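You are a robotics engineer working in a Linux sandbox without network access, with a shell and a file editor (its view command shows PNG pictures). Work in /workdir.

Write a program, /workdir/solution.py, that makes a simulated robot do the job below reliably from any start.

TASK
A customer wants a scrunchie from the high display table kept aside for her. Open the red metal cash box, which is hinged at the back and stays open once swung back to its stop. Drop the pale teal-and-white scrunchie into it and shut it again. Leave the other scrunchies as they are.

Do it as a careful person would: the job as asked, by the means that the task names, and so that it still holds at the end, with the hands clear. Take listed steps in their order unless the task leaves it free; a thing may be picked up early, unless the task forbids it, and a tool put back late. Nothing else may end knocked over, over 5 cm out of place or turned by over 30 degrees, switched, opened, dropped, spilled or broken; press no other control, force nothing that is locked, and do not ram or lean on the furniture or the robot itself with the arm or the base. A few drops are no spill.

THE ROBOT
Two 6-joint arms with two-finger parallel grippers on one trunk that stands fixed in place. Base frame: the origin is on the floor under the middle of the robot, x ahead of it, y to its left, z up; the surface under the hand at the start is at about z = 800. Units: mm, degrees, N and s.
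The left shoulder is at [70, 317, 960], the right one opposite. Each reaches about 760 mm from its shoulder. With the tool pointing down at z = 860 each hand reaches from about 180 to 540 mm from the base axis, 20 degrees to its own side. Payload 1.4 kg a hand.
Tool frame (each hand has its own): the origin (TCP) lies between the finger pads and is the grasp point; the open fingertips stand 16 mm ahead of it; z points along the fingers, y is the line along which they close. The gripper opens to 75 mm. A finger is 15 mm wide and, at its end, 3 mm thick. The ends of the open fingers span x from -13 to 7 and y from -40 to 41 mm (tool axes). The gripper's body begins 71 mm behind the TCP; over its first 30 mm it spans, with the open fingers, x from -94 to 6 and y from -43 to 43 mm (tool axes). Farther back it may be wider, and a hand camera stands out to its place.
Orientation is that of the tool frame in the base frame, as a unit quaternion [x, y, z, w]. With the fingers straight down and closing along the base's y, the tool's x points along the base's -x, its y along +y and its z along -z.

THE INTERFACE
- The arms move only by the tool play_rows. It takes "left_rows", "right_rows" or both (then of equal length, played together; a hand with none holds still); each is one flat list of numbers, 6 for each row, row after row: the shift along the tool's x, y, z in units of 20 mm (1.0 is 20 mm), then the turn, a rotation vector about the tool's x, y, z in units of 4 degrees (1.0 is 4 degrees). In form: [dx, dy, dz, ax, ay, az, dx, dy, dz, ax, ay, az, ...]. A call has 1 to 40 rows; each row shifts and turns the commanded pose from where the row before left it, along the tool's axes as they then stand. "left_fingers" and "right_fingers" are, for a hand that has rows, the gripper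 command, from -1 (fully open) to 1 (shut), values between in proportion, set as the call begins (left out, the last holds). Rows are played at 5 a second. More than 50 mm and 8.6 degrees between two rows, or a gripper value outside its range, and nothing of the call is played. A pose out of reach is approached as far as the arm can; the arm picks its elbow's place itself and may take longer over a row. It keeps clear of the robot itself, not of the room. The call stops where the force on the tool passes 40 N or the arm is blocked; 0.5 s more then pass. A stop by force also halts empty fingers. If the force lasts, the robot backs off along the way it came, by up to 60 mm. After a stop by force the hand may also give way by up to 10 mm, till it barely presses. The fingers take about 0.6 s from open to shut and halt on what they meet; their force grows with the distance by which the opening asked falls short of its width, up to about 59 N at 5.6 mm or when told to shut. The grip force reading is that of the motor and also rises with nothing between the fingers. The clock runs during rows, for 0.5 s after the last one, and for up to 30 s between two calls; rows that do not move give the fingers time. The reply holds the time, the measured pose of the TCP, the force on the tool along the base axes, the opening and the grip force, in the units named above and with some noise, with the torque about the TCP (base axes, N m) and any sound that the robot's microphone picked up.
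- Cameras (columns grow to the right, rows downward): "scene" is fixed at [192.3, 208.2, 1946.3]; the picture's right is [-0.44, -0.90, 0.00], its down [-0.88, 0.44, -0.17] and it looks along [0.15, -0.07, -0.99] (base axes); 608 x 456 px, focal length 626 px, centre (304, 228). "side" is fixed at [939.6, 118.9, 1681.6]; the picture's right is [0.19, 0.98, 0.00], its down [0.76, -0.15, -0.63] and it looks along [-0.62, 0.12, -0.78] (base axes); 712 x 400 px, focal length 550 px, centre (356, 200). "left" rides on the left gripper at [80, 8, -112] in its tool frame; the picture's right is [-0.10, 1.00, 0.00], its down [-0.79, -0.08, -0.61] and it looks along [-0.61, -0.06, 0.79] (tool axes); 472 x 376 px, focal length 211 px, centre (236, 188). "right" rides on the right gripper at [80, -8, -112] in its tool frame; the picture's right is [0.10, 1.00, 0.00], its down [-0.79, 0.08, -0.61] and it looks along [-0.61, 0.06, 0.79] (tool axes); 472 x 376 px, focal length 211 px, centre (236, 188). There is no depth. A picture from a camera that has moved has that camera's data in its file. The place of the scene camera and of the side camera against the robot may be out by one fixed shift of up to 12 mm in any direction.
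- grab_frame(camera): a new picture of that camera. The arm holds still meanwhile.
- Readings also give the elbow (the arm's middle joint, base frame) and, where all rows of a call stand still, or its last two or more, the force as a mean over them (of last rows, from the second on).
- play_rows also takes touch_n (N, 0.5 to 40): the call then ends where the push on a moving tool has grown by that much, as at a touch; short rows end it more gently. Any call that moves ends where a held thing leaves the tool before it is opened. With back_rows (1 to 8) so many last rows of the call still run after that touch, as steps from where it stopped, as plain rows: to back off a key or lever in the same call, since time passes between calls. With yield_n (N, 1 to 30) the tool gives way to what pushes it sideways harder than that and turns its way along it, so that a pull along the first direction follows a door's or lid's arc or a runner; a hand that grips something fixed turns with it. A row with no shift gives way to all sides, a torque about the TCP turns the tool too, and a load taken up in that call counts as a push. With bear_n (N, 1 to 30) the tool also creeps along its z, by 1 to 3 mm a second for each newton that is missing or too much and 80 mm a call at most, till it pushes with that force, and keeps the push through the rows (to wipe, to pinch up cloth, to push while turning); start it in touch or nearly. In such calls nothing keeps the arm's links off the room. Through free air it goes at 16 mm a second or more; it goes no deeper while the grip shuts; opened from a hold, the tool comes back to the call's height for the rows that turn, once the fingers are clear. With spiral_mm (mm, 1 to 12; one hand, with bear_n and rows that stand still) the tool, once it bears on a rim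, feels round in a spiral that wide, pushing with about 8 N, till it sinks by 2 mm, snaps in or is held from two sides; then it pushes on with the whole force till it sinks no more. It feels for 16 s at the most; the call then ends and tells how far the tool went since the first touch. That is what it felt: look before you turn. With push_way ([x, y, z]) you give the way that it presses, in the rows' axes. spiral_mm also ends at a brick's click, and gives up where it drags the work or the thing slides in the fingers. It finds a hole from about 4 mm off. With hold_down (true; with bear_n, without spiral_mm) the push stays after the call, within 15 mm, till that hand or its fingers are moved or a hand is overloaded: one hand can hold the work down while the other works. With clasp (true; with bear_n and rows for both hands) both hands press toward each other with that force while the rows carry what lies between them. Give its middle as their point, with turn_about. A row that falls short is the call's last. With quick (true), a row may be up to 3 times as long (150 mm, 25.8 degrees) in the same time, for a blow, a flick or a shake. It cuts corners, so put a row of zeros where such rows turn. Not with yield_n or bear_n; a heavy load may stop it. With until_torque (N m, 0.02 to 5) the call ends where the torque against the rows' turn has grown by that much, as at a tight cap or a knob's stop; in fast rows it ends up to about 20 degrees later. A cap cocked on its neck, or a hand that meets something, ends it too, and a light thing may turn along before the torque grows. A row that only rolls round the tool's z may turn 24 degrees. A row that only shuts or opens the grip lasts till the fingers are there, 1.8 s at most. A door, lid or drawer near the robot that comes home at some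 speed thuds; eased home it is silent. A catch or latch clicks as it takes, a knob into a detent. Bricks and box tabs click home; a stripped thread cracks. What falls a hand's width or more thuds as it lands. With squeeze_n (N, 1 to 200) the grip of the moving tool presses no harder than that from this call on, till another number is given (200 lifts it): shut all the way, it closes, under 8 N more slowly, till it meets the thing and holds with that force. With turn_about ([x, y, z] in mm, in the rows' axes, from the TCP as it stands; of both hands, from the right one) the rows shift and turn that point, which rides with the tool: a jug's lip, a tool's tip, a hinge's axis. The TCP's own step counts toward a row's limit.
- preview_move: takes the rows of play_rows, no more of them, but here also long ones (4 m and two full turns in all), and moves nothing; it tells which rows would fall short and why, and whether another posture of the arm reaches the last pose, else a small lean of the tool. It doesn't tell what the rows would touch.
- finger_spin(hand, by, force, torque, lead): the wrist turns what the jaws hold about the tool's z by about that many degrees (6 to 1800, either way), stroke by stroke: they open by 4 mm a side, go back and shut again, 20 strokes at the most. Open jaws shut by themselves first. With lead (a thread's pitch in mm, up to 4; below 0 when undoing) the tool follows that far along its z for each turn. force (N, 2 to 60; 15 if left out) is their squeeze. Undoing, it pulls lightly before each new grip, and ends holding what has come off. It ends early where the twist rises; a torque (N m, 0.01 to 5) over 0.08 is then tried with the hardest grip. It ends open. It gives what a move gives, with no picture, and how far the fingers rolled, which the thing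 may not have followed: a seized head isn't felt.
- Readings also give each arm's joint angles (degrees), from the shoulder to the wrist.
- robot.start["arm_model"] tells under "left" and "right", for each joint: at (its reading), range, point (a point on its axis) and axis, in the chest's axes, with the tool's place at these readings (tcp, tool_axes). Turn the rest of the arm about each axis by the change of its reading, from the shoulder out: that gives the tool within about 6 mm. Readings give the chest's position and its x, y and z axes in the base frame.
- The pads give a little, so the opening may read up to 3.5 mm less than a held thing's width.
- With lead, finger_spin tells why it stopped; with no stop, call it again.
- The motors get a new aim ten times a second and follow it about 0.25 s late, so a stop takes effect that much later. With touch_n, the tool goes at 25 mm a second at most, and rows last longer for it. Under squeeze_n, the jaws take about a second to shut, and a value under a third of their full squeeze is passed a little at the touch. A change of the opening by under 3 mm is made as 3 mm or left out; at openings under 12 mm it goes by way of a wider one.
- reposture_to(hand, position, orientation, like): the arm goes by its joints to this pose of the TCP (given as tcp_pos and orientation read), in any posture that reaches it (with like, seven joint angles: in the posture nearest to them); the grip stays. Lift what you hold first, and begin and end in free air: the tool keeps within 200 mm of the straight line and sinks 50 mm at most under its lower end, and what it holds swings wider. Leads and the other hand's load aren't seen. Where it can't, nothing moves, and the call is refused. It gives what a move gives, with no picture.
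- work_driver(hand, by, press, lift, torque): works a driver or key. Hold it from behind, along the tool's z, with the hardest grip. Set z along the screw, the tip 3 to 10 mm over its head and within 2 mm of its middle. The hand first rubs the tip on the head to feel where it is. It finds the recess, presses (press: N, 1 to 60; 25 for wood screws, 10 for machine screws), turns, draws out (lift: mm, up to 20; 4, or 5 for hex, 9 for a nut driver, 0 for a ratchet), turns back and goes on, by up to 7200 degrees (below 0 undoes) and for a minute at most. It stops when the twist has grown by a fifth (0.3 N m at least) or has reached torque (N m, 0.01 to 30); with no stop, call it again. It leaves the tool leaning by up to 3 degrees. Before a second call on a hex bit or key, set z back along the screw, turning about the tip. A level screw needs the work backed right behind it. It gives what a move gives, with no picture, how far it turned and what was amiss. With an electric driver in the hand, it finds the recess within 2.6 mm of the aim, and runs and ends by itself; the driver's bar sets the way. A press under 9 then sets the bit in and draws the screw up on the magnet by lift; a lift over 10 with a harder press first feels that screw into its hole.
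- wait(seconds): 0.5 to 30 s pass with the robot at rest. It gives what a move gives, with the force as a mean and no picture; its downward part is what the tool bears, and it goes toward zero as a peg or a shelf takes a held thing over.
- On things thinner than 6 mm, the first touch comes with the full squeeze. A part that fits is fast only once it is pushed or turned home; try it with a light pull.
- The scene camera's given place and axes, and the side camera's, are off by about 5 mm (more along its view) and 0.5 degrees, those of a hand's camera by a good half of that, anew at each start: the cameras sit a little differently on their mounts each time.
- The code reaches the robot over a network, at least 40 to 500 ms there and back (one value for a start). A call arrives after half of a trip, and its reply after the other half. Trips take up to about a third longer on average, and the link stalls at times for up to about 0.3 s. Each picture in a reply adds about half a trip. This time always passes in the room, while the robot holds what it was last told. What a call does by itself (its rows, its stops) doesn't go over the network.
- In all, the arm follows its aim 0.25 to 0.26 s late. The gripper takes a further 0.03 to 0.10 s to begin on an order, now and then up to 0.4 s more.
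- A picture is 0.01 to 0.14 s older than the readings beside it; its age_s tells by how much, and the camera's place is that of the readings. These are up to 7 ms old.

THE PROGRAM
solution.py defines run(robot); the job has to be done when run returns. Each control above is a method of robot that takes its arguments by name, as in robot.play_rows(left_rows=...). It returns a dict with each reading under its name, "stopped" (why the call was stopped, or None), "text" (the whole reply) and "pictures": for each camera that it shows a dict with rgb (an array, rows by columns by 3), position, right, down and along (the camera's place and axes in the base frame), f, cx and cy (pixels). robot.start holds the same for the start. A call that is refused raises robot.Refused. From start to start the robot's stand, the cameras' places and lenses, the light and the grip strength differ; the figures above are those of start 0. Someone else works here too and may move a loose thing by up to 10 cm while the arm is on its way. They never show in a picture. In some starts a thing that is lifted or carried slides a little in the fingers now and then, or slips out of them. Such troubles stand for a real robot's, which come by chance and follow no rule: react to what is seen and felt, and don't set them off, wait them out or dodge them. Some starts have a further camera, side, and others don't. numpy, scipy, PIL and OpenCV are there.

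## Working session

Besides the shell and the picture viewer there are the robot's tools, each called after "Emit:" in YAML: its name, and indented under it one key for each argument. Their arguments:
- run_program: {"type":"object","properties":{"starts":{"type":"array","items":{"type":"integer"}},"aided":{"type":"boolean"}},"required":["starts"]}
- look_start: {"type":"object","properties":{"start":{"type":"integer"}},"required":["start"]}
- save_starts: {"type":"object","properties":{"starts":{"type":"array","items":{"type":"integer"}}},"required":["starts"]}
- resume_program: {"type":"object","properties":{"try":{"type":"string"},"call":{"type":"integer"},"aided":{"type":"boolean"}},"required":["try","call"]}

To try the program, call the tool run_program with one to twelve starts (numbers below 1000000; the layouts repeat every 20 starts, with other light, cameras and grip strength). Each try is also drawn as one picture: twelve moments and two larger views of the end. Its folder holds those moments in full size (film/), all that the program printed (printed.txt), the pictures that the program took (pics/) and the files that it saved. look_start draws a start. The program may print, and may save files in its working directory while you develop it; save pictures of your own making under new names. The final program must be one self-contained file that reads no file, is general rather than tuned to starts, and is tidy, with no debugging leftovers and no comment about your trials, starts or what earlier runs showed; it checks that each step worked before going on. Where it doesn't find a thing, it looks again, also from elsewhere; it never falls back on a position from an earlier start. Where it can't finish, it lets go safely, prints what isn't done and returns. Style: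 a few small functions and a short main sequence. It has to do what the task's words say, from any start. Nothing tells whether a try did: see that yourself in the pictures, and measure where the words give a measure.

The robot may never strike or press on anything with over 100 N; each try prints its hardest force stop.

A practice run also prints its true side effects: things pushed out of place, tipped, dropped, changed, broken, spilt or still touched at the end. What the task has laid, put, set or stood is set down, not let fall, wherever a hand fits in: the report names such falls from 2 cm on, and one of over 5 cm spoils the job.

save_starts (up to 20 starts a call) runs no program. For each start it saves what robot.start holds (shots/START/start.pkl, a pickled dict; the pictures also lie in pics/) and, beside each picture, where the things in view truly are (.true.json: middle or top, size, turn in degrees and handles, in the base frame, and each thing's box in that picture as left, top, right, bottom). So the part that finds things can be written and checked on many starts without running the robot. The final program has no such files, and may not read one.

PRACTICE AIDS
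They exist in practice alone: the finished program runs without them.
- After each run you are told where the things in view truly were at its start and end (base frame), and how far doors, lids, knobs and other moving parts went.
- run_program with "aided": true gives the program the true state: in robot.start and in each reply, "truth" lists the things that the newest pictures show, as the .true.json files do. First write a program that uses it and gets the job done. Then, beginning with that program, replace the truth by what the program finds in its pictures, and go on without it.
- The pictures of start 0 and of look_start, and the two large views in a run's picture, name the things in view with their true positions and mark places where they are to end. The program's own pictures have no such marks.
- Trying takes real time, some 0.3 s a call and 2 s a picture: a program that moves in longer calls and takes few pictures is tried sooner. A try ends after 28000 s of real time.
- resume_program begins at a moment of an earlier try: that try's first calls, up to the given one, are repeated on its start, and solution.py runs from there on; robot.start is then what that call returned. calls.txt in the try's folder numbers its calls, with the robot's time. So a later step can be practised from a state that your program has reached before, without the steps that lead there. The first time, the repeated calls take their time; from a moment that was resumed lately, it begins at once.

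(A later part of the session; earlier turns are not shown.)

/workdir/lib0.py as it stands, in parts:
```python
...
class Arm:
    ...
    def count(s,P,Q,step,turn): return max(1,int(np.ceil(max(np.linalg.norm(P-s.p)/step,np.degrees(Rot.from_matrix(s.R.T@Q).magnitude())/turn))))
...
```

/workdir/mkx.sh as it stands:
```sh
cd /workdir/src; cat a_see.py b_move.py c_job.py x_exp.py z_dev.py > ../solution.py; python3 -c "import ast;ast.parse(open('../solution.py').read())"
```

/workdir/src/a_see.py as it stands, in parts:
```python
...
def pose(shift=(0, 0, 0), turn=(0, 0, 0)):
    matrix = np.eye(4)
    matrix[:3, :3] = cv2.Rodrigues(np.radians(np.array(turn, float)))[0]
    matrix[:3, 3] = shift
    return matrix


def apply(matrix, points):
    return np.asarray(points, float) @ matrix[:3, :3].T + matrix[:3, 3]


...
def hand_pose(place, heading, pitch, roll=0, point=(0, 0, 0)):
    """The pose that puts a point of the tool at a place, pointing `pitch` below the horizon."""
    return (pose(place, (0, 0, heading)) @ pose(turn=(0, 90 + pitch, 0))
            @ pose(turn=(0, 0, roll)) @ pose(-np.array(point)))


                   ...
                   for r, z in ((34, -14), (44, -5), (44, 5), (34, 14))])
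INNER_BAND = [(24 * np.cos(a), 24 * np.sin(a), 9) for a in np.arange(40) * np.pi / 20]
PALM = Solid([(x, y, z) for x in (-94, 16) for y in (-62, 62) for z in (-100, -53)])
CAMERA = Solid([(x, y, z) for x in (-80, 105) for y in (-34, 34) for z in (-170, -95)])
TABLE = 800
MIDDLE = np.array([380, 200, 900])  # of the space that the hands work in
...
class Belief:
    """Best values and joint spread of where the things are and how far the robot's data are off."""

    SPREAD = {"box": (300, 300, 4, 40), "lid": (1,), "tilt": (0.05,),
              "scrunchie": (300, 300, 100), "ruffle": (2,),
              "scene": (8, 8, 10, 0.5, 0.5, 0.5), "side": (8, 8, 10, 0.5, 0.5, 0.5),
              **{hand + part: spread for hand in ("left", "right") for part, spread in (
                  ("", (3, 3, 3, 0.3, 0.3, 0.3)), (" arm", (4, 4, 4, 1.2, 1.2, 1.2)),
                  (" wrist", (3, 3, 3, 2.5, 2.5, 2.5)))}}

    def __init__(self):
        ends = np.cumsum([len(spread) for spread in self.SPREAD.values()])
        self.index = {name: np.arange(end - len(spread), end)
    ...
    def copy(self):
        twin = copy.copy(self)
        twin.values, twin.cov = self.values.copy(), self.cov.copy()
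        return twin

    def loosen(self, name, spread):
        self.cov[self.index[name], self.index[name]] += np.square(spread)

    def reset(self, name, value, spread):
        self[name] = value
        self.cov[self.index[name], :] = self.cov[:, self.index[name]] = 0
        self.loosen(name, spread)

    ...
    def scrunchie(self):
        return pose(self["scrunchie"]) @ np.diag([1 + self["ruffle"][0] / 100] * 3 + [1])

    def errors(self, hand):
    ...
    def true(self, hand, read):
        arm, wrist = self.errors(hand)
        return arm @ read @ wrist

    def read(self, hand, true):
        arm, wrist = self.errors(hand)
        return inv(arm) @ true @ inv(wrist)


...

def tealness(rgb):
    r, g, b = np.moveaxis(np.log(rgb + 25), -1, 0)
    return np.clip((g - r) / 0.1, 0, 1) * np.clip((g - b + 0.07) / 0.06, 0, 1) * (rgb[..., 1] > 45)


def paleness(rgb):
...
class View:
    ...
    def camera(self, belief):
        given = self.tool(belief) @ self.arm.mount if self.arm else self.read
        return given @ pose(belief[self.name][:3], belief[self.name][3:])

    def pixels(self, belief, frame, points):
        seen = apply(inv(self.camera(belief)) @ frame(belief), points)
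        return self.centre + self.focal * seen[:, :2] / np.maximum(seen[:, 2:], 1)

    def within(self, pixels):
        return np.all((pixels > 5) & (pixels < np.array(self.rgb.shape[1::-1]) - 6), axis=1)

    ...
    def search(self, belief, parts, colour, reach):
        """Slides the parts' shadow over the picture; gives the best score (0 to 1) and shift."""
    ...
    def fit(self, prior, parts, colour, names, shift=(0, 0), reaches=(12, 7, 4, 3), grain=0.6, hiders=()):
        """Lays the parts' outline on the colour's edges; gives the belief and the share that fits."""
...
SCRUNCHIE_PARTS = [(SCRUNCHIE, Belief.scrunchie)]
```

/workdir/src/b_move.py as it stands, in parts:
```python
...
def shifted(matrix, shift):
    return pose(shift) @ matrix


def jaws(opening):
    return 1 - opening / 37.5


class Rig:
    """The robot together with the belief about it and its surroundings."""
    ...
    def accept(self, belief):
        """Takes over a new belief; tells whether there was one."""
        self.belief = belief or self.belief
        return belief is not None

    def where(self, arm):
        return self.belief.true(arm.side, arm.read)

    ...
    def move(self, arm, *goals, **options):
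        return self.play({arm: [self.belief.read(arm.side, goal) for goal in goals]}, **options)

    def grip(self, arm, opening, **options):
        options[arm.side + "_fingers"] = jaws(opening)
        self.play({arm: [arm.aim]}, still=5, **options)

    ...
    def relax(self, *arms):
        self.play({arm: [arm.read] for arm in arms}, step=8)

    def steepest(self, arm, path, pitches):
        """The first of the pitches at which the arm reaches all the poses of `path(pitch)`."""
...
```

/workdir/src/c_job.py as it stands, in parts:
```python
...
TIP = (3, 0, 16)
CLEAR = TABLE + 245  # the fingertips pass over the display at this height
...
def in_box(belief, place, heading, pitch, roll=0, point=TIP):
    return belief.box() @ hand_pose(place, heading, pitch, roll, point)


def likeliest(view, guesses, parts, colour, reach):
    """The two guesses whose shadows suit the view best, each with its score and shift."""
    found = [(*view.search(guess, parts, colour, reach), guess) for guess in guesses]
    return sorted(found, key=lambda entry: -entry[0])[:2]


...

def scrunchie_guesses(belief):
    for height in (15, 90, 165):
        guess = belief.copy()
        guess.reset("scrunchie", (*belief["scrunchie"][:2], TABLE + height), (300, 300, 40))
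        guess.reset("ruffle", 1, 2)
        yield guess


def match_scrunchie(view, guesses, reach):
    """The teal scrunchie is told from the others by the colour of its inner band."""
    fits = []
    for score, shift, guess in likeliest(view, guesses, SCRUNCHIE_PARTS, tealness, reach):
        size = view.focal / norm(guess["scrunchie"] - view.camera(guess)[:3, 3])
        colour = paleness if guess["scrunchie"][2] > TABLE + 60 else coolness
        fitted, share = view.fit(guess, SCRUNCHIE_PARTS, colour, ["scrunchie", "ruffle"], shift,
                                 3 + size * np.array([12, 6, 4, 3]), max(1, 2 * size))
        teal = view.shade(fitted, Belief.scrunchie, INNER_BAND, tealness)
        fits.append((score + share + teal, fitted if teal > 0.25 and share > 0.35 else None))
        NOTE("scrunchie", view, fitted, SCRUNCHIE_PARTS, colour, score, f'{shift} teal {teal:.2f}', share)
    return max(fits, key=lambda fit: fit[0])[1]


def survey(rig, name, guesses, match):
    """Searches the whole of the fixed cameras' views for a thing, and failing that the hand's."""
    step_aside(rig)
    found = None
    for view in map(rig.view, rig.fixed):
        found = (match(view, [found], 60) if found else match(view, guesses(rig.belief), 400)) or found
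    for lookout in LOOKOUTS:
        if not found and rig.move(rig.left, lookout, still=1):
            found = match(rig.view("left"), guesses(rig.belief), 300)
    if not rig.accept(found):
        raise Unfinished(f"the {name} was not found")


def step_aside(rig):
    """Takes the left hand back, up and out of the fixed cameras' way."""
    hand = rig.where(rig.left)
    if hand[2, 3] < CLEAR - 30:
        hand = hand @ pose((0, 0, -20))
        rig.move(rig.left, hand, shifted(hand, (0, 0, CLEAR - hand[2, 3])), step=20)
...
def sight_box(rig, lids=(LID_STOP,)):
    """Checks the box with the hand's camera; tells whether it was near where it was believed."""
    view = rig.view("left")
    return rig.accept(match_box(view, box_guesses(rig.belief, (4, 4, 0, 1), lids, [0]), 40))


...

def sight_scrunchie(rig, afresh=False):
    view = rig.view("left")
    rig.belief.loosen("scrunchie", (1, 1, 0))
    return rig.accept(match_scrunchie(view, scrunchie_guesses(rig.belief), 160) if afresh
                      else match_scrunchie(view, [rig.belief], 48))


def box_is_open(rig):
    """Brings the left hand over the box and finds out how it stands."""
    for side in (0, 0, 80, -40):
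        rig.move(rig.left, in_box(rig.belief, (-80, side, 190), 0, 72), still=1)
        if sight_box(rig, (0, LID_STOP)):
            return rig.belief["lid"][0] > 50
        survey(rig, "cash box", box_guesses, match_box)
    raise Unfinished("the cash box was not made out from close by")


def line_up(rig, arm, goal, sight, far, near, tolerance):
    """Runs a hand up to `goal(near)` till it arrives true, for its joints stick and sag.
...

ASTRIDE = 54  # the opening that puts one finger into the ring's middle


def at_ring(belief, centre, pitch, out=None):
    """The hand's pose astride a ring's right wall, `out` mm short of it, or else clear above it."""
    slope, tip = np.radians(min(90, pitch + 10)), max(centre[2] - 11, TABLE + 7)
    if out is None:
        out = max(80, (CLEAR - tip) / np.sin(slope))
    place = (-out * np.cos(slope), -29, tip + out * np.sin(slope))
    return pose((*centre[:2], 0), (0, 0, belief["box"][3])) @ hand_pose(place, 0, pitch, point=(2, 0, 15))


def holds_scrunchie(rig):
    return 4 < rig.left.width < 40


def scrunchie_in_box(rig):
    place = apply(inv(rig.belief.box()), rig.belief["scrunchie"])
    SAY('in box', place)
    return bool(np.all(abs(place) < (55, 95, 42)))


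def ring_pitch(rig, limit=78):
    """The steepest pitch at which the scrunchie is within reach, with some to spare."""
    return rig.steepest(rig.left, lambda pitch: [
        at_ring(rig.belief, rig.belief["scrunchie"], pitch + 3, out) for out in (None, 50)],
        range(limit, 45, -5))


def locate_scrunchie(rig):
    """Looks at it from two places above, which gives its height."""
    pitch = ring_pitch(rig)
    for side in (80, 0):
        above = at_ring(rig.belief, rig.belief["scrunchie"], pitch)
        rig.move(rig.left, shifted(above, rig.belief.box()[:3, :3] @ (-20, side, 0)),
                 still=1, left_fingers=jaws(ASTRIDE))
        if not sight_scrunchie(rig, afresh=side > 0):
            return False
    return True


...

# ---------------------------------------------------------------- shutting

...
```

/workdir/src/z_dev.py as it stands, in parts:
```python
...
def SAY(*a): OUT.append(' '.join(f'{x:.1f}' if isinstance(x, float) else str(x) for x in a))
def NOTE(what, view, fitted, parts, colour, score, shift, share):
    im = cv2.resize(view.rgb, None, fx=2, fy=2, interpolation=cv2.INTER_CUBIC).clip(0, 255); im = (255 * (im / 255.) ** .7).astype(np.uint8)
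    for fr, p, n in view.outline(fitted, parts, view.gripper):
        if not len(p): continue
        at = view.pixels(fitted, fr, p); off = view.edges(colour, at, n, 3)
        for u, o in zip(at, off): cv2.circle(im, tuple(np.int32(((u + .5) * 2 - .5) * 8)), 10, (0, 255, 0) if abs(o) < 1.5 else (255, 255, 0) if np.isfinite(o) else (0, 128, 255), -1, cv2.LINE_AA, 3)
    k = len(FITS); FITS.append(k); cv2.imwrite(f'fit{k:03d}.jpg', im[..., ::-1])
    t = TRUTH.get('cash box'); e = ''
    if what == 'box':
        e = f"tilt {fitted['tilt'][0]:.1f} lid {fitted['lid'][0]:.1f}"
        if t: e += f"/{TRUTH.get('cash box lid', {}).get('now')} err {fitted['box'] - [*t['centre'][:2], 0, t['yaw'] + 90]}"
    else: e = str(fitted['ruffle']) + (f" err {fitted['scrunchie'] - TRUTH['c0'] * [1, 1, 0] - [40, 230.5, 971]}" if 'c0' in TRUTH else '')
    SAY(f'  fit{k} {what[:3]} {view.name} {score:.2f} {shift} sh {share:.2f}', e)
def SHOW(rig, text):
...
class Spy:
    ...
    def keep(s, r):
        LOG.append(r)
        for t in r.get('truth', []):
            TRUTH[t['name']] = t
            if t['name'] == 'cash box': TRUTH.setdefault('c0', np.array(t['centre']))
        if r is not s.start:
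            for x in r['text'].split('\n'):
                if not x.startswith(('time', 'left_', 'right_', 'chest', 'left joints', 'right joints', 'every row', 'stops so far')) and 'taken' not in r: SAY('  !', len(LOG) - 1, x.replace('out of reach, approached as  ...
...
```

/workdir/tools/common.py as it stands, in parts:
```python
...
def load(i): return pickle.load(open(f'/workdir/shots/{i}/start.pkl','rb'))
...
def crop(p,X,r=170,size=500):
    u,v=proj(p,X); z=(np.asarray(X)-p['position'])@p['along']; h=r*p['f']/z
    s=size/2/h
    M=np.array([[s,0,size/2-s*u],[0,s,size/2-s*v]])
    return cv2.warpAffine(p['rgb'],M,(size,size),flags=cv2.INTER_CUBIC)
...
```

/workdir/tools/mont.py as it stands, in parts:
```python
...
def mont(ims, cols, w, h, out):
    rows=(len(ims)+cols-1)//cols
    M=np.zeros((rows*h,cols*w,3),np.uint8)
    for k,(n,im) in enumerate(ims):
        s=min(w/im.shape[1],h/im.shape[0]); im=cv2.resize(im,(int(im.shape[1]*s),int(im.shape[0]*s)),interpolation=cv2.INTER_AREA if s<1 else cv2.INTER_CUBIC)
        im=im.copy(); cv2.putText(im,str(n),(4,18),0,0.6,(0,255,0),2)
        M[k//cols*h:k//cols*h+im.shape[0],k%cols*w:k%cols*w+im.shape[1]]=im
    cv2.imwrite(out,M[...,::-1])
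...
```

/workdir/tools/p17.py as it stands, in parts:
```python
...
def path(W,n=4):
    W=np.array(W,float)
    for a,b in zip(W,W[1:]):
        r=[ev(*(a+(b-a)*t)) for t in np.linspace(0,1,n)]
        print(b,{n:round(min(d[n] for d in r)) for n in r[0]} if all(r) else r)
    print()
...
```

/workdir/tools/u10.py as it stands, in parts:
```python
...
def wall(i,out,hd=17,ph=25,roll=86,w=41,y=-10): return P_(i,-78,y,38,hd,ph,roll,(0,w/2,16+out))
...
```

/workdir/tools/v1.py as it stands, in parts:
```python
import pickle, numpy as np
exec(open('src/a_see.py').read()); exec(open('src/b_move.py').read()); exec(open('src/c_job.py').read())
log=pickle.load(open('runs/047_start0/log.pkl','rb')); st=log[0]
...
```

View /workdir/view/m.png

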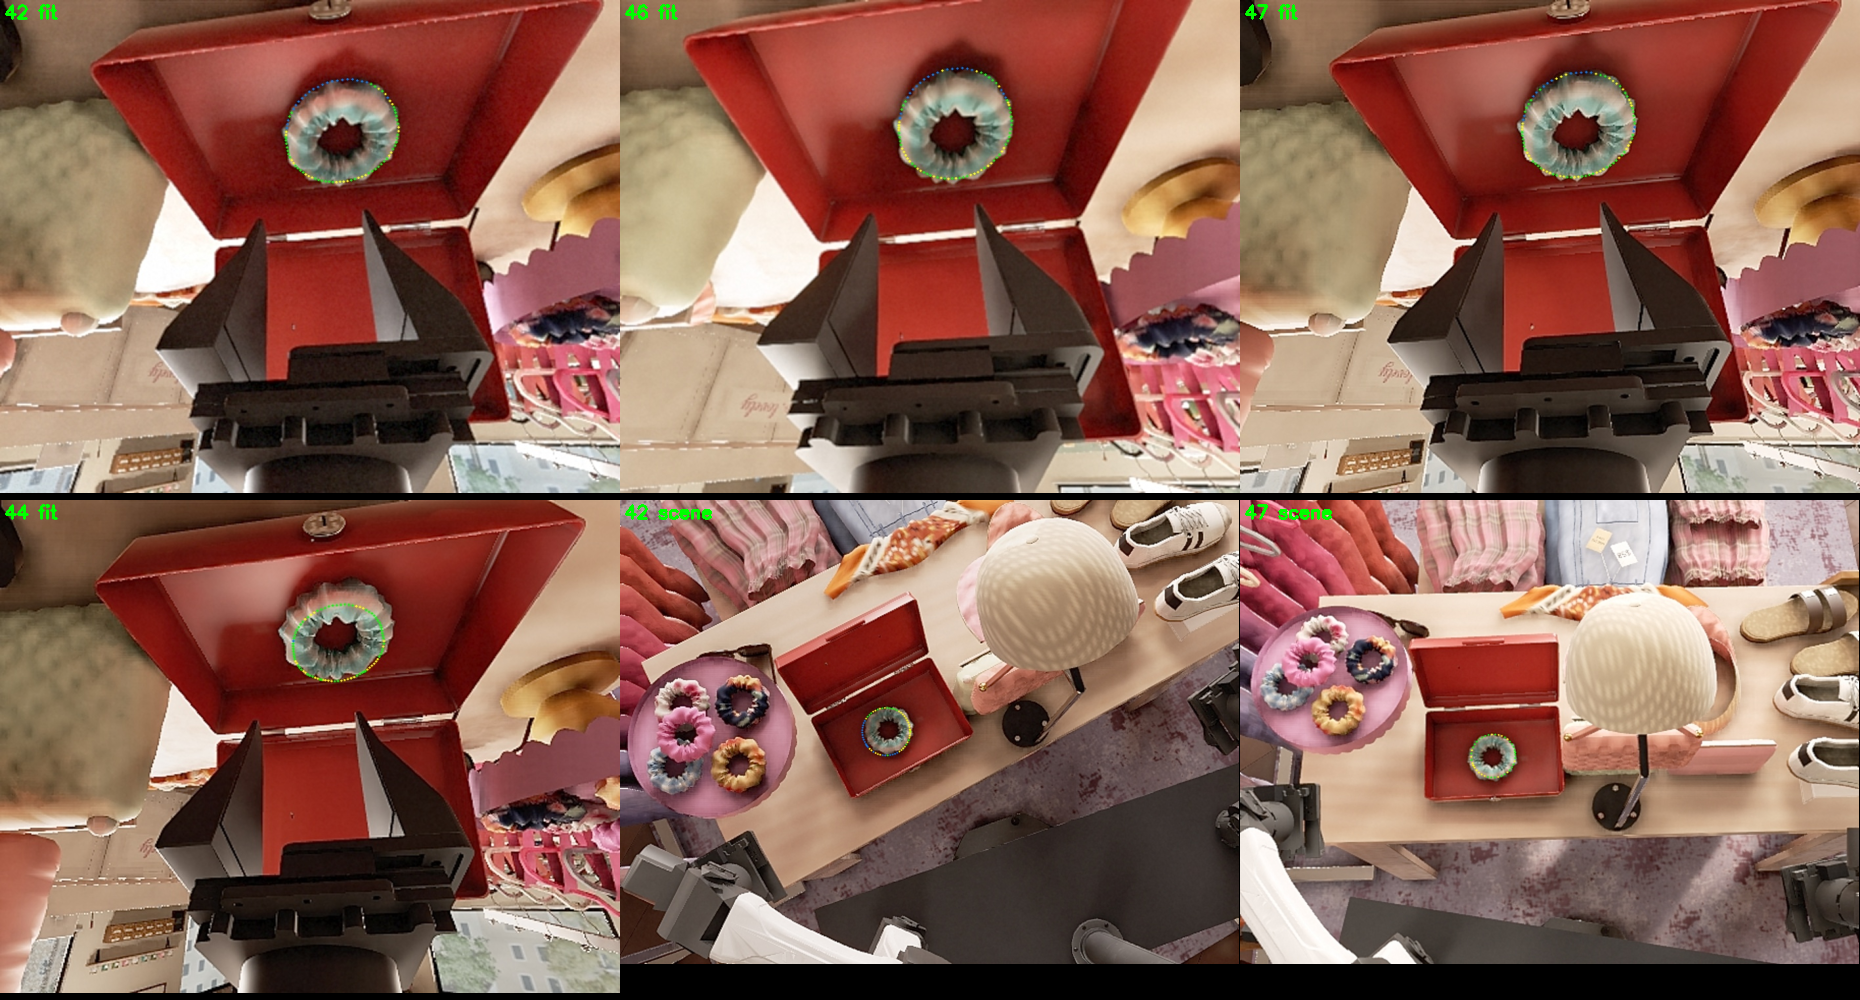

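```bash
cd /workdir; ls shots | tr '\n' ' '; ls shots/0 shots/0/pics; python3 - <<'E'
import json,glob
f=glob.glob('/workdir/shots/0/pics/*scene*.true.json')[0]
d=json.load(open(f)); d=d if isinstance(d,list) else d.get('things',d)
for t in d:
    if 'scrunchie' in t['name']: print(t)
E
```

```text
0 1 10 11 12 13 14 16 17 18 19 2 20 21 22 24 25 26 27 3 30 31 32 33 34 36 37 39 4 5 6 7 8 9 shots/0:
pics
start.pkl

shots/0/pics:
000_left.json
000_left.png
000_left.true.json
000_right.json
000_right.png
000_right.true.json
000_scene.json
000_scene.png
000_scene.true.json
000_side.json
000_side.png
000_side.true.json
{'name': 'scrunchie', 'centre': [426.0, 403.0, 971.0], 'size': [88.0, 84.0, 28.0], 'yaw': -10.0, 'tilt': 1, 'foot_top_z': [957.0, 986.0], 'box': [92, 219, 151, 278]}
{'name': 'scrunchie', 'centre': [387.0, 432.0, 943.0], 'size': [88.0, 84.0, 28.0], 'yaw': -110.0, 'tilt': 0, 'foot_top_z': [929.0, 957.0], 'box': [91, 252, 149, 309]}
{'name': 'scrunchie', 'centre': [418.0, 531.0, 943.0], 'size': [88.0, 84.0, 28.0], 'yaw': -160.0, 'tilt': 0, 'foot_top_z': [929.0, 957.0], 'box': [25, 262, 84, 320]}
{'name': 'scrunchie', 'centre': [456.0, 492.0, 971.0], 'size': [88.0, 84.0, 28.0], 'yaw': -60.0, 'tilt': 1, 'foot_top_z': [957.0, 986.0], 'box': [31, 228, 91, 287]}
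{'name': 'scrunchie', 'centre': [488.0, 398.0, 943.0], 'size': [88.0, 84.0, 28.0], 'yaw': 100.0, 'tilt': 0, 'foot_top_z': [929.0, 957.0], 'box': [85, 188, 142, 244]}
```

```bash
cd /workdir; cat > tools/y1.py <<'E'
import pickle, numpy as np, sys, json, glob
sys.path.insert(0,'tools'); from mont import mont
exec(open('src/a_see.py').read())
np.set_printoptions(precision=2, suppress=True, linewidth=220)
rows=[]; ims=[]
for s in sorted(map(int,__import__('os').listdir('shots'))):
    st=pickle.load(open(f'shots/{s}/start.pkl','rb'))
    for cam in ('scene','side'):
        d=json.load(open(f'shots/{s}/pics/000_{cam}.true.json')); d=d if isinstance(d,list) else d['things']
        R=[t for t in d if t['name']=='scrunchie']
        top=[t for t in R if t['centre'][2]>960]
        if not top: continue
        box=[t for t in json.load(open(f'shots/{s}/pics/000_scene.true.json')) if t['name']=='cash box'][0]['centre'] if isinstance(json.load(open(f'shots/{s}/pics/000_scene.true.json')),list) else None
        rgb=st['pictures'][cam]['rgb'].astype(np.float32); o=[]
        for t in R:
            rel=np.array(t['centre'][:2])-box[:2]
            k=np.argmin([norm(rel-p) for p in ((40,231),(1,260),(32,359),(70,320),(102,226),(128,323))])
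            l,tp,r,b=t['box']; crop=rgb[max(tp,0):b,max(l,0):r]
            if crop.size<300: continue
            o.append((k,tealness(crop).mean()))
            if k in(0,2) and len(ims)<200: ims.append((f'{s}',crop.astype(np.uint8),cam,k))
        v=np.full(6,np.nan)
        for k,x in o: v[k]=x
        rows.append(v); print(s,cam,v)
mont([(n,i) for n,i,c,k in ims if c=='scene' and k==0]+[(n,i) for n,i,c,k in ims if c=='scene' and k==2],17,100,100,'view/m.png')
E
python3 tools/y1.py
```

```text
Traceback (most recent call last):
  File "/workdir/tools/y1.py", line 16, in <module>
    rel=np.array(t['centre'][:2])-box[:2]
                                  ~~~^^^^
TypeError: 'NoneType' object is not subscriptable
```

View /workdir/view/m.png

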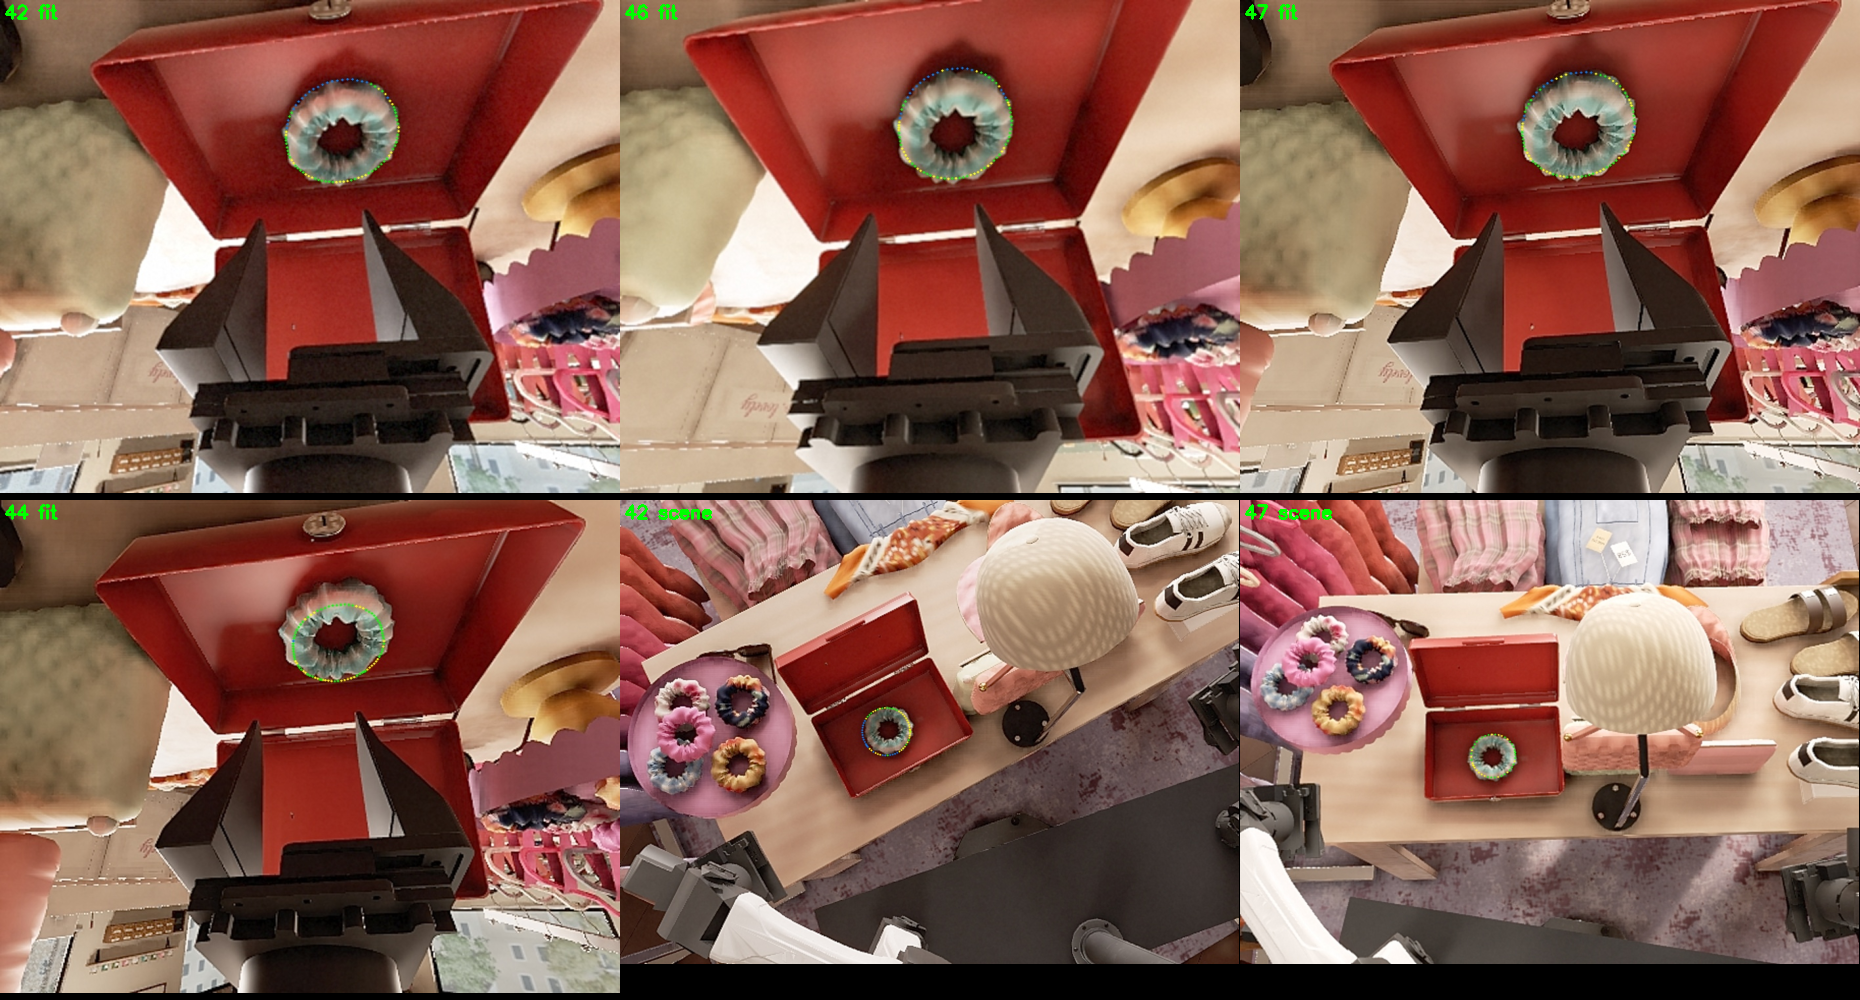

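```bash
cd /workdir; sed -i "s/^        box=.*/        box=[t for t in json.load(open(f'shots\/{s}\/pics\/000_scene.true.json'))['things'] if t['name']=='cash box'][0]['centre']/" tools/y1.py; python3 tools/y1.py > view/y1.txt; grep scene view/y1.txt | paste - <(grep side view/y1.txt) | cut -c1-120
```

```text
0 scene [0.24 0.11 0.   0.   0.13  nan]	0 side [0.25 0.23 0.   0.   0.01  nan]
1 scene [0.21 0.06 0.01 0.    nan  nan]	1 side [0.21 0.13 0.   0.    nan  nan]
2 scene [0.35 0.12 0.02 0.   0.23  nan]	2 side [0.28 0.17 0.02 0.01 0.07  nan]
3 scene [0.27 0.1  0.03 0.   0.14 0.  ]	3 side [0.32 0.25 0.01 0.   0.03 0.  ]
4 scene [0.23 0.08 0.01 0.    nan  nan]	4 side [0.36 0.1  0.04 0.01  nan  nan]
5 scene [0.22 0.07 0.   0.   0.1   nan]	5 side [0.24 0.14 0.01 0.   0.05  nan]
6 scene [0.29 0.1  0.03 0.03 0.12 0.  ]	6 side [0.26 0.19 0.01 0.   0.03 0.  ]
7 scene [0.27 0.15 0.02 0.    nan  nan]	7 side [0.28 0.03 0.01 0.    nan  nan]
8 scene [0.3  0.11 0.01 0.01 0.13 0.  ]	8 side [0.25 0.02 0.   0.   0.18 0.  ]
9 scene [0.32 0.12 0.04 0.01 0.15 0.  ]	9 side [0.31 0.17 0.03 0.01 0.09 0.  ]
10 scene [0.32 0.14 0.02 0.    nan  nan]	10 side [0.3  0.22 0.01 0.    nan  nan]
11 scene [0.24 0.08 0.   0.   0.15  nan]	11 side [0.21 0.05 0.01 0.01 0.05  nan]
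12 scene [0.29 0.13 0.02 0.    nan  nan]	12 side [0.24 0.07 0.   0.    nan  nan]
13 scene [0.26 0.09 0.02 0.   0.16 0.  ]	13 side [0.31 0.18 0.03 0.01 0.08 0.  ]
14 scene [0.26 0.1  0.02 0.01  nan  nan]	14 side [0.38 0.2  0.04 0.01  nan  nan]
16 scene [0.24 0.09 0.   0.   0.1   nan]	16 side [0.21 0.04 0.01 0.   0.12  nan]
17 scene [0.28 0.13 0.   0.   0.15  nan]	17 side [0.33 0.21 0.01 0.   0.06  nan]
18 scene [0.3  0.11 0.04 0.   0.17 0.  ]	18 side [0.3  0.07 0.03 0.01 0.08 0.  ]
19 scene [0.3  0.11 0.02 0.   0.19  nan]	19 side [0.26 0.18 0.01 0.   0.03  nan]
20 scene [0.23 0.1  0.   0.   0.09 0.  ]	20 side [0.19 0.05 0.   0.   0.05 0.  ]
21 scene [0.26 0.09 0.01  nan  nan  nan]	21 side [0.31 0.07 0.01  nan  nan  nan]
22 scene [0.28 0.12 0.   0.   0.13  nan]	22 side [0.22 0.01 0.   0.   0.15  nan]
24 scene [0.31 0.12 0.01 0.    nan  nan]	24 side [0.28 0.16 0.01 0.01  nan  nan]
25 scene [0.25 0.1  0.01 0.01 0.1   nan]	25 side [0.33 0.3  0.02 0.   0.02  nan]
26 scene [0.32 0.16 0.   0.   0.15  nan]	26 side [0.34 0.07 0.   0.   0.1   nan]
27 scene [0.24 0.08 0.   0.    nan  nan]	27 side [0.29 0.05 0.   0.    nan  nan]
30 scene [0.25 0.09 0.   0.01  nan  nan]	30 side [0.26 0.15 0.01 0.01  nan  nan]
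31 scene [0.19 0.07 0.   0.02 0.07  nan]	31 side [0.32 0.21 0.01 0.   0.07  nan]
32 scene [0.25 0.09 0.01 0.02  nan  nan]	32 side [0.28 0.17 0.05 0.01  nan  nan]
33 scene [0.23 0.09 0.01 0.   0.13 0.  ]	33 side [0.21 0.06  nan 0.   0.06 0.  ]
34 scene [0.24 0.08 0.   0.    nan  nan]	34 side [0.28 0.08 0.   0.    nan  nan]
36 scene [0.25 0.08 0.01 0.   0.16  nan]	36 side [0.28 0.08 0.03 0.01 0.06  nan]
37 scene [0.2  0.14 0.01 0.   0.05  nan]	37 side [0.27 0.07 0.03 0.01 0.15  nan]
39 scene [0.18 0.06 0.   0.   0.1   nan]	39 side [0.25 0.08 0.01 0.01 0.05  nan]
```

```bash
cd /workdir; cp src/c_job.py src/c_job_v12.py; cp src/a_see.py src/a_see_v12.py; python3 - <<'E'
def rep(s,a,b):
    assert s.count(a)==1,(s.count(a),a); return s.replace(a,b)
def between(s,a,b,new):
    i=s.index(a); j=s.index(b,i); return s[:i]+new+s[j:]
p='src/a_see.py'; s=open(p).read()
s=rep(s,'''"scrunchie": (300, 300, 100), "ruffle": (2,),''','''"scrunchie": (300, 300, 100), "ruffle": (2,), "lean": (1, 1),''')
s=rep(s,'''        return pose(self["scrunchie"]) @ np.diag([1 + self["ruffle"][0] / 100] * 3 + [1])
''','''        size = 1 + self["ruffle"][0] / 100
        return pose(self["scrunchie"], (*self["lean"], 0)) @ np.diag([size, size, size, 1])
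''')
s=rep(s,'''INNER_BAND = [(24 * np.cos(a), 24 * np.sin(a), 9) for a in np.arange(40) * np.pi / 20]
''','')
s=rep(s,'''def tealness(rgb):
    r, g, b = np.moveaxis(np.log(rgb + 25), -1, 0)
    return np.clip((g - r) / 0.1, 0, 1) * np.clip((g - b + 0.07) / 0.06, 0, 1) * (rgb[..., 1] > 45)
''','''def tealness(rgb):
    """Weighted up, as teal makes only a part of the scrunchie's pattern."""
    r, g, b = np.moveaxis(np.log(rgb + 25), -1, 0)
    return 2.5 * np.clip((g - r) / 0.1, 0, 1) * np.clip((g - b + 0.07) / 0.06, 0, 1) * (rgb[..., 1] > 45)
''')
open(p,'w').write(s)
p='src/c_job.py'; s=open(p).read()
s=between(s,'def scrunchie_guesses','def survey','''def scrunchie_guesses(belief):
    for height in (15, 90, 165):
        guess = belief.copy()
        guess.reset("scrunchie", (*MIDDLE[:2], TABLE + height), (300, 300, 100))
        guess.reset("ruffle", 1, 2)
        guess.reset("lean", 0, 1)
        yield guess


def leaning_guesses(belief):
    yield belief
    for way in np.arange(6) * np.pi / 3:
        guess = belief.copy()
        guess.reset("lean", (35 * np.cos(way), 35 * np.sin(way)), 15)
        yield guess


def spot_scrunchie(view, guesses, reach):
    """Takes a bearing on the teal scrunchie; those from several views give its place."""
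    def middle(belief):
        return view.pixels(belief, Belief.scrunchie, [(0, 0, 0)])[0]

    score, shift, guess = likeliest(view, guesses, SCRUNCHIE_PARTS, tealness, reach)[0]
    seen, scale = middle(guess) + shift, view.scale(guess, guess["scrunchie"])
    fitted = guess.fitted(guess, lambda belief: middle(belief) - seen, ["scrunchie", view.name], 10 * scale)
    NOTE("scrunchie", view, fitted, SCRUNCHIE_PARTS, paleness, score, shift, 0)
    return fitted if score > 0.35 else None


def match_scrunchie(views, guesses):
    """Lays the ring's outline on all the views; of equally good fits, the most level one is taken."""
    fits = []
    for guess in guesses:
        shares = []
        for view in views:
            score, shift = view.search(guess, SCRUNCHIE_PARTS, tealness, 48)
            scale = view.scale(guess, guess["scrunchie"])
            colour = paleness if guess["scrunchie"][2] > TABLE + 60 else coolness
            guess, share = view.fit(guess, SCRUNCHIE_PARTS, colour, ["scrunchie", "ruffle", "lean"], shift,
                                    3 + scale * np.array([12, 6, 4, 3]), max(1, 2 * scale))
            shares.append(share if score > 0.3 else 0)
        fits.append((np.mean(shares) - norm(guess["lean"]) / 300, guess))
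    quality, fitted = max(fits, key=lambda fit: fit[0])
    NOTE("scrunchie", view, fitted, SCRUNCHIE_PARTS, colour, score, ' '.join(f'{f[0]:.2f}' for f in fits), quality)
    return fitted if quality > 0.3 else None


''')
s=rep(s,"match(view, [found], 60) if found","match(view, [found], 100) if found")
s=between(s,'def sight_scrunchie','def box_is_open','''def sight_scrunchie(rig):
    view = rig.view("left")
    rig.belief.loosen("scrunchie", (1, 1, 0))
    return rig.accept(match_scrunchie([view], [rig.belief]))


''')
s=between(s,'ASTRIDE = 54','# ---------------------------------------------------------------- shutting','''ASTRIDE = 54  # the opening that puts one finger into the ring's middle


def astride(belief, wall, roll, pitch, out=None):
    """The hand's pose astride a ring's wall, `out` mm short of it, or else clear above it."""
    slope, tip = np.radians(min(90, pitch + 10)), max(wall[2] - 11, TABLE + 7)
    if out is None:
        out = max(80, (CLEAR - tip) / np.sin(slope))
    place = (-out * np.cos(slope), 0, tip + out * np.sin(slope))
    return pose((*wall[:2], 0), (0, 0, belief["box"][3])) @ hand_pose(place, 0, pitch, roll, (2, 0, 15))


def ring_grasp(belief):
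    """Where to take the scrunchie's wall, and the hand's roll: at its right, or its top if it leans."""
    lean, right = belief["lean"], belief["box"][3] - 90
    way = np.degrees(np.arctan2(lean[0], -lean[1])) if norm(lean) > 15 else right
    return apply(belief.scrunchie() @ pose(turn=(0, 0, way)), (29, 0, 0)), (right - way + 90) % 180 - 90


def at_ring(belief, pitch, out=None):
    return astride(belief, *ring_grasp(belief), pitch, out)


def holds_scrunchie(rig):
    return 4 < rig.left.width < 40


def ring_pitch(rig, limit=78):
    """The steepest pitch at which the scrunchie is within reach, with some to spare."""
    return rig.steepest(rig.left, lambda pitch: [at_ring(rig.belief, pitch + 3, out) for out in (None, 50)],
                        range(limit, 45, -5))


def locate_scrunchie(rig):
    """Looks at it from two places above, which gives its height and tells whether it leans."""
    survey(rig, "teal scrunchie", scrunchie_guesses, spot_scrunchie)
    pitch, views = ring_pitch(rig), []
    for side in (80, 0):
        above = shifted(at_ring(rig.belief, pitch), rig.belief.box()[:3, :3] @ (-20, side, 0))
        rig.move(rig.left, above, still=1, left_fingers=jaws(ASTRIDE))
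        views.append(rig.view("left"))
        if not rig.accept(spot_scrunchie(views[-1], [rig.belief], 160)):
            return False
    return rig.accept(match_scrunchie(views, leaning_guesses(rig.belief)))


def pick_scrunchie(rig, pitch):
    def goal(out=None):
        return at_ring(rig.belief, pitch, out)

    left = rig.left
    rig.move(left, goal())
    lead = line_up(rig, left, goal, lambda: sight_scrunchie(rig), 60, 35, (3, 3, 5))
    if lead is not None and rig.move(left, shifted(goal(0), lead), step=6, still=2):
        SAY('down', apply(inv(rig.belief.scrunchie()) @ rig.where(left), TIP) @ rig.belief.box()[:3, :3], left.force)
        rig.grip(left, 0, squeeze_n=20)
        SAY('grip', left.width)
    rig.move(left, goal(), step=10)
    return holds_scrunchie(rig)


def carry_scrunchie(rig, pitch):
    """Takes it over the box; tells whether it is still held and the box stands open below it."""
    rig.move(rig.left, in_box(rig.belief, (20, 130, 240), 0, pitch), step=20)
    rig.move(rig.left, in_box(rig.belief, (-25, -20, 170), 0, pitch), step=20, still=1)
    return (sight_box(rig) or box_is_open(rig)) and holds_scrunchie(rig)


def lay_scrunchie(rig, wall, roll, pitch):
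    """Lets it go just above a place and takes the hand away again."""
    def goal(out):
        return astride(rig.belief, wall, roll, pitch, out)

    left = rig.left
    rig.move(left, goal(80), step=15)
    rig.move(left, goal(40), step=12)
    rig.move(left, goal(12), step=6, still=1)
    SHOW(rig, 'laid')
    rig.relax(left)
    rig.grip(left, ASTRIDE)
    rig.move(left, goal(110), step=15)


def put_back(rig):
    """Returns the scrunchie to where it was taken from, if it is held."""
    if holds_scrunchie(rig):
        pitch = -np.degrees(np.arcsin(rig.where(rig.left)[2, 2]))
        step_aside(rig)
        rig.move(rig.left, at_ring(rig.belief, pitch))
        lay_scrunchie(rig, *ring_grasp(rig.belief), pitch)


def scrunchie_in_box(rig):
    """Looks for the ring's shape on the red floor of the box."""
    view, guess = rig.view("left"), rig.belief.copy()
    guess.reset("scrunchie", apply(guess.box(), (0, 0, 16)), (50, 80, 10))
    guess.reset("lean", 0, 1)
    score, shift = view.search(guess, SCRUNCHIE_PARTS, plainness, 72)
    fitted, share = view.fit(guess, SCRUNCHIE_PARTS, plainness, ["scrunchie", "ruffle"], shift, grain=1.5)
    place = apply(inv(fitted.box()), fitted["scrunchie"])
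    NOTE("scrunchie", view, fitted, SCRUNCHIE_PARTS, plainness, score, f'in box {place}', share)
    return score > 0.4 and share > 0.3 and all(abs(place) < (55, 95, 40))


def stow_scrunchie(rig):
    if locate_scrunchie(rig):
        pitch = ring_pitch(rig, 78 if rig.belief["scrunchie"][2] > TABLE + 100 else 50)
        SAY('pitch', pitch)
        if pick_scrunchie(rig, pitch) and carry_scrunchie(rig, pitch):
            lay_scrunchie(rig, apply(rig.belief.box(), (0, -19, 18)), 0, pitch)
    put_back(rig)
    return box_is_open(rig) and scrunchie_in_box(rig)


''')
open(p,'w').write(s)
p='src/a_see.py'; s=open(p).read()
s=rep(s,'''    def within(self, pixels):''','''    def scale(self, belief, place):
        """Pixels per mm at a place."""
        return self.focal / norm(place - self.camera(belief)[:3, 3])

    def within(self, pixels):''')
open(p,'w').write(s)
p='src/z_dev.py'; s=open(p).read()
s=between(s,"    else: e = str(fitted['ruffle'])","    SAY(f'  fit{k}","""    else:
        e = f"{fitted['ruffle']} lean {fitted['lean']}"
        if 'ring' in TRUTH: e += f"/{TRUTH['ring']['tilt']} err {fitted['scrunchie'] - TRUTH['ring']['centre']}"
""")
s=rep(s,"""        if r is not s.start:""","""        rings = [t for t in r.get('truth', []) if t['name'] == 'scrunchie']
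        for t in rings if 'c0' in TRUTH else []:
            if min(norm(np.array(t['centre']) - TRUTH['c0'] * [1, 1, 0] - p) for p in ((1, 260, 943), (32, 359, 943), (70, 320, 971), (102, 226, 943), (128, 323, 943))) > 17: TRUTH['ring'] = t
        if r is not s.start:""")
open(p,'w').write(s)
E
cat > src/x_exp.py <<'E'


DROPS = []
plain_carry = carry_scrunchie
def carry_scrunchie(rig, pitch):
    if DROPS: return plain_carry(rig, pitch)
    DROPS.append(1)
    rng = np.random.default_rng(int(abs(rig.robot.start['pictures']['scene']['position'][0]) * 10))
    a, b = rig.where(rig.left), in_box(rig.belief, (20, 130, 240), 0, pitch)
    f = rng.uniform(-0.3, 1.5); g = shifted(a, (b - a)[:3, 3] * max(f, 0) + (0, 0, 150 * min(f, 0)))
    rig.move(rig.left, g, step=20); rig.grip(rig.left, 40); rig.grip(rig.left, 0, squeeze_n=20)
    SAY('DROP', round(f, 2)); print('drop at', round(f, 2))
    return plain_carry(rig, pitch)
plain_init = Rig.__init__
def init(self, robot):
    plain_init(self, robot)
    if int(abs(robot.start['pictures']['scene']['position'][1]) * 10) % 2: self.fixed = ['scene']
    print(self.fixed)
Rig.__init__ = init
E
sh mkx.sh
```

```text
(no output)
```

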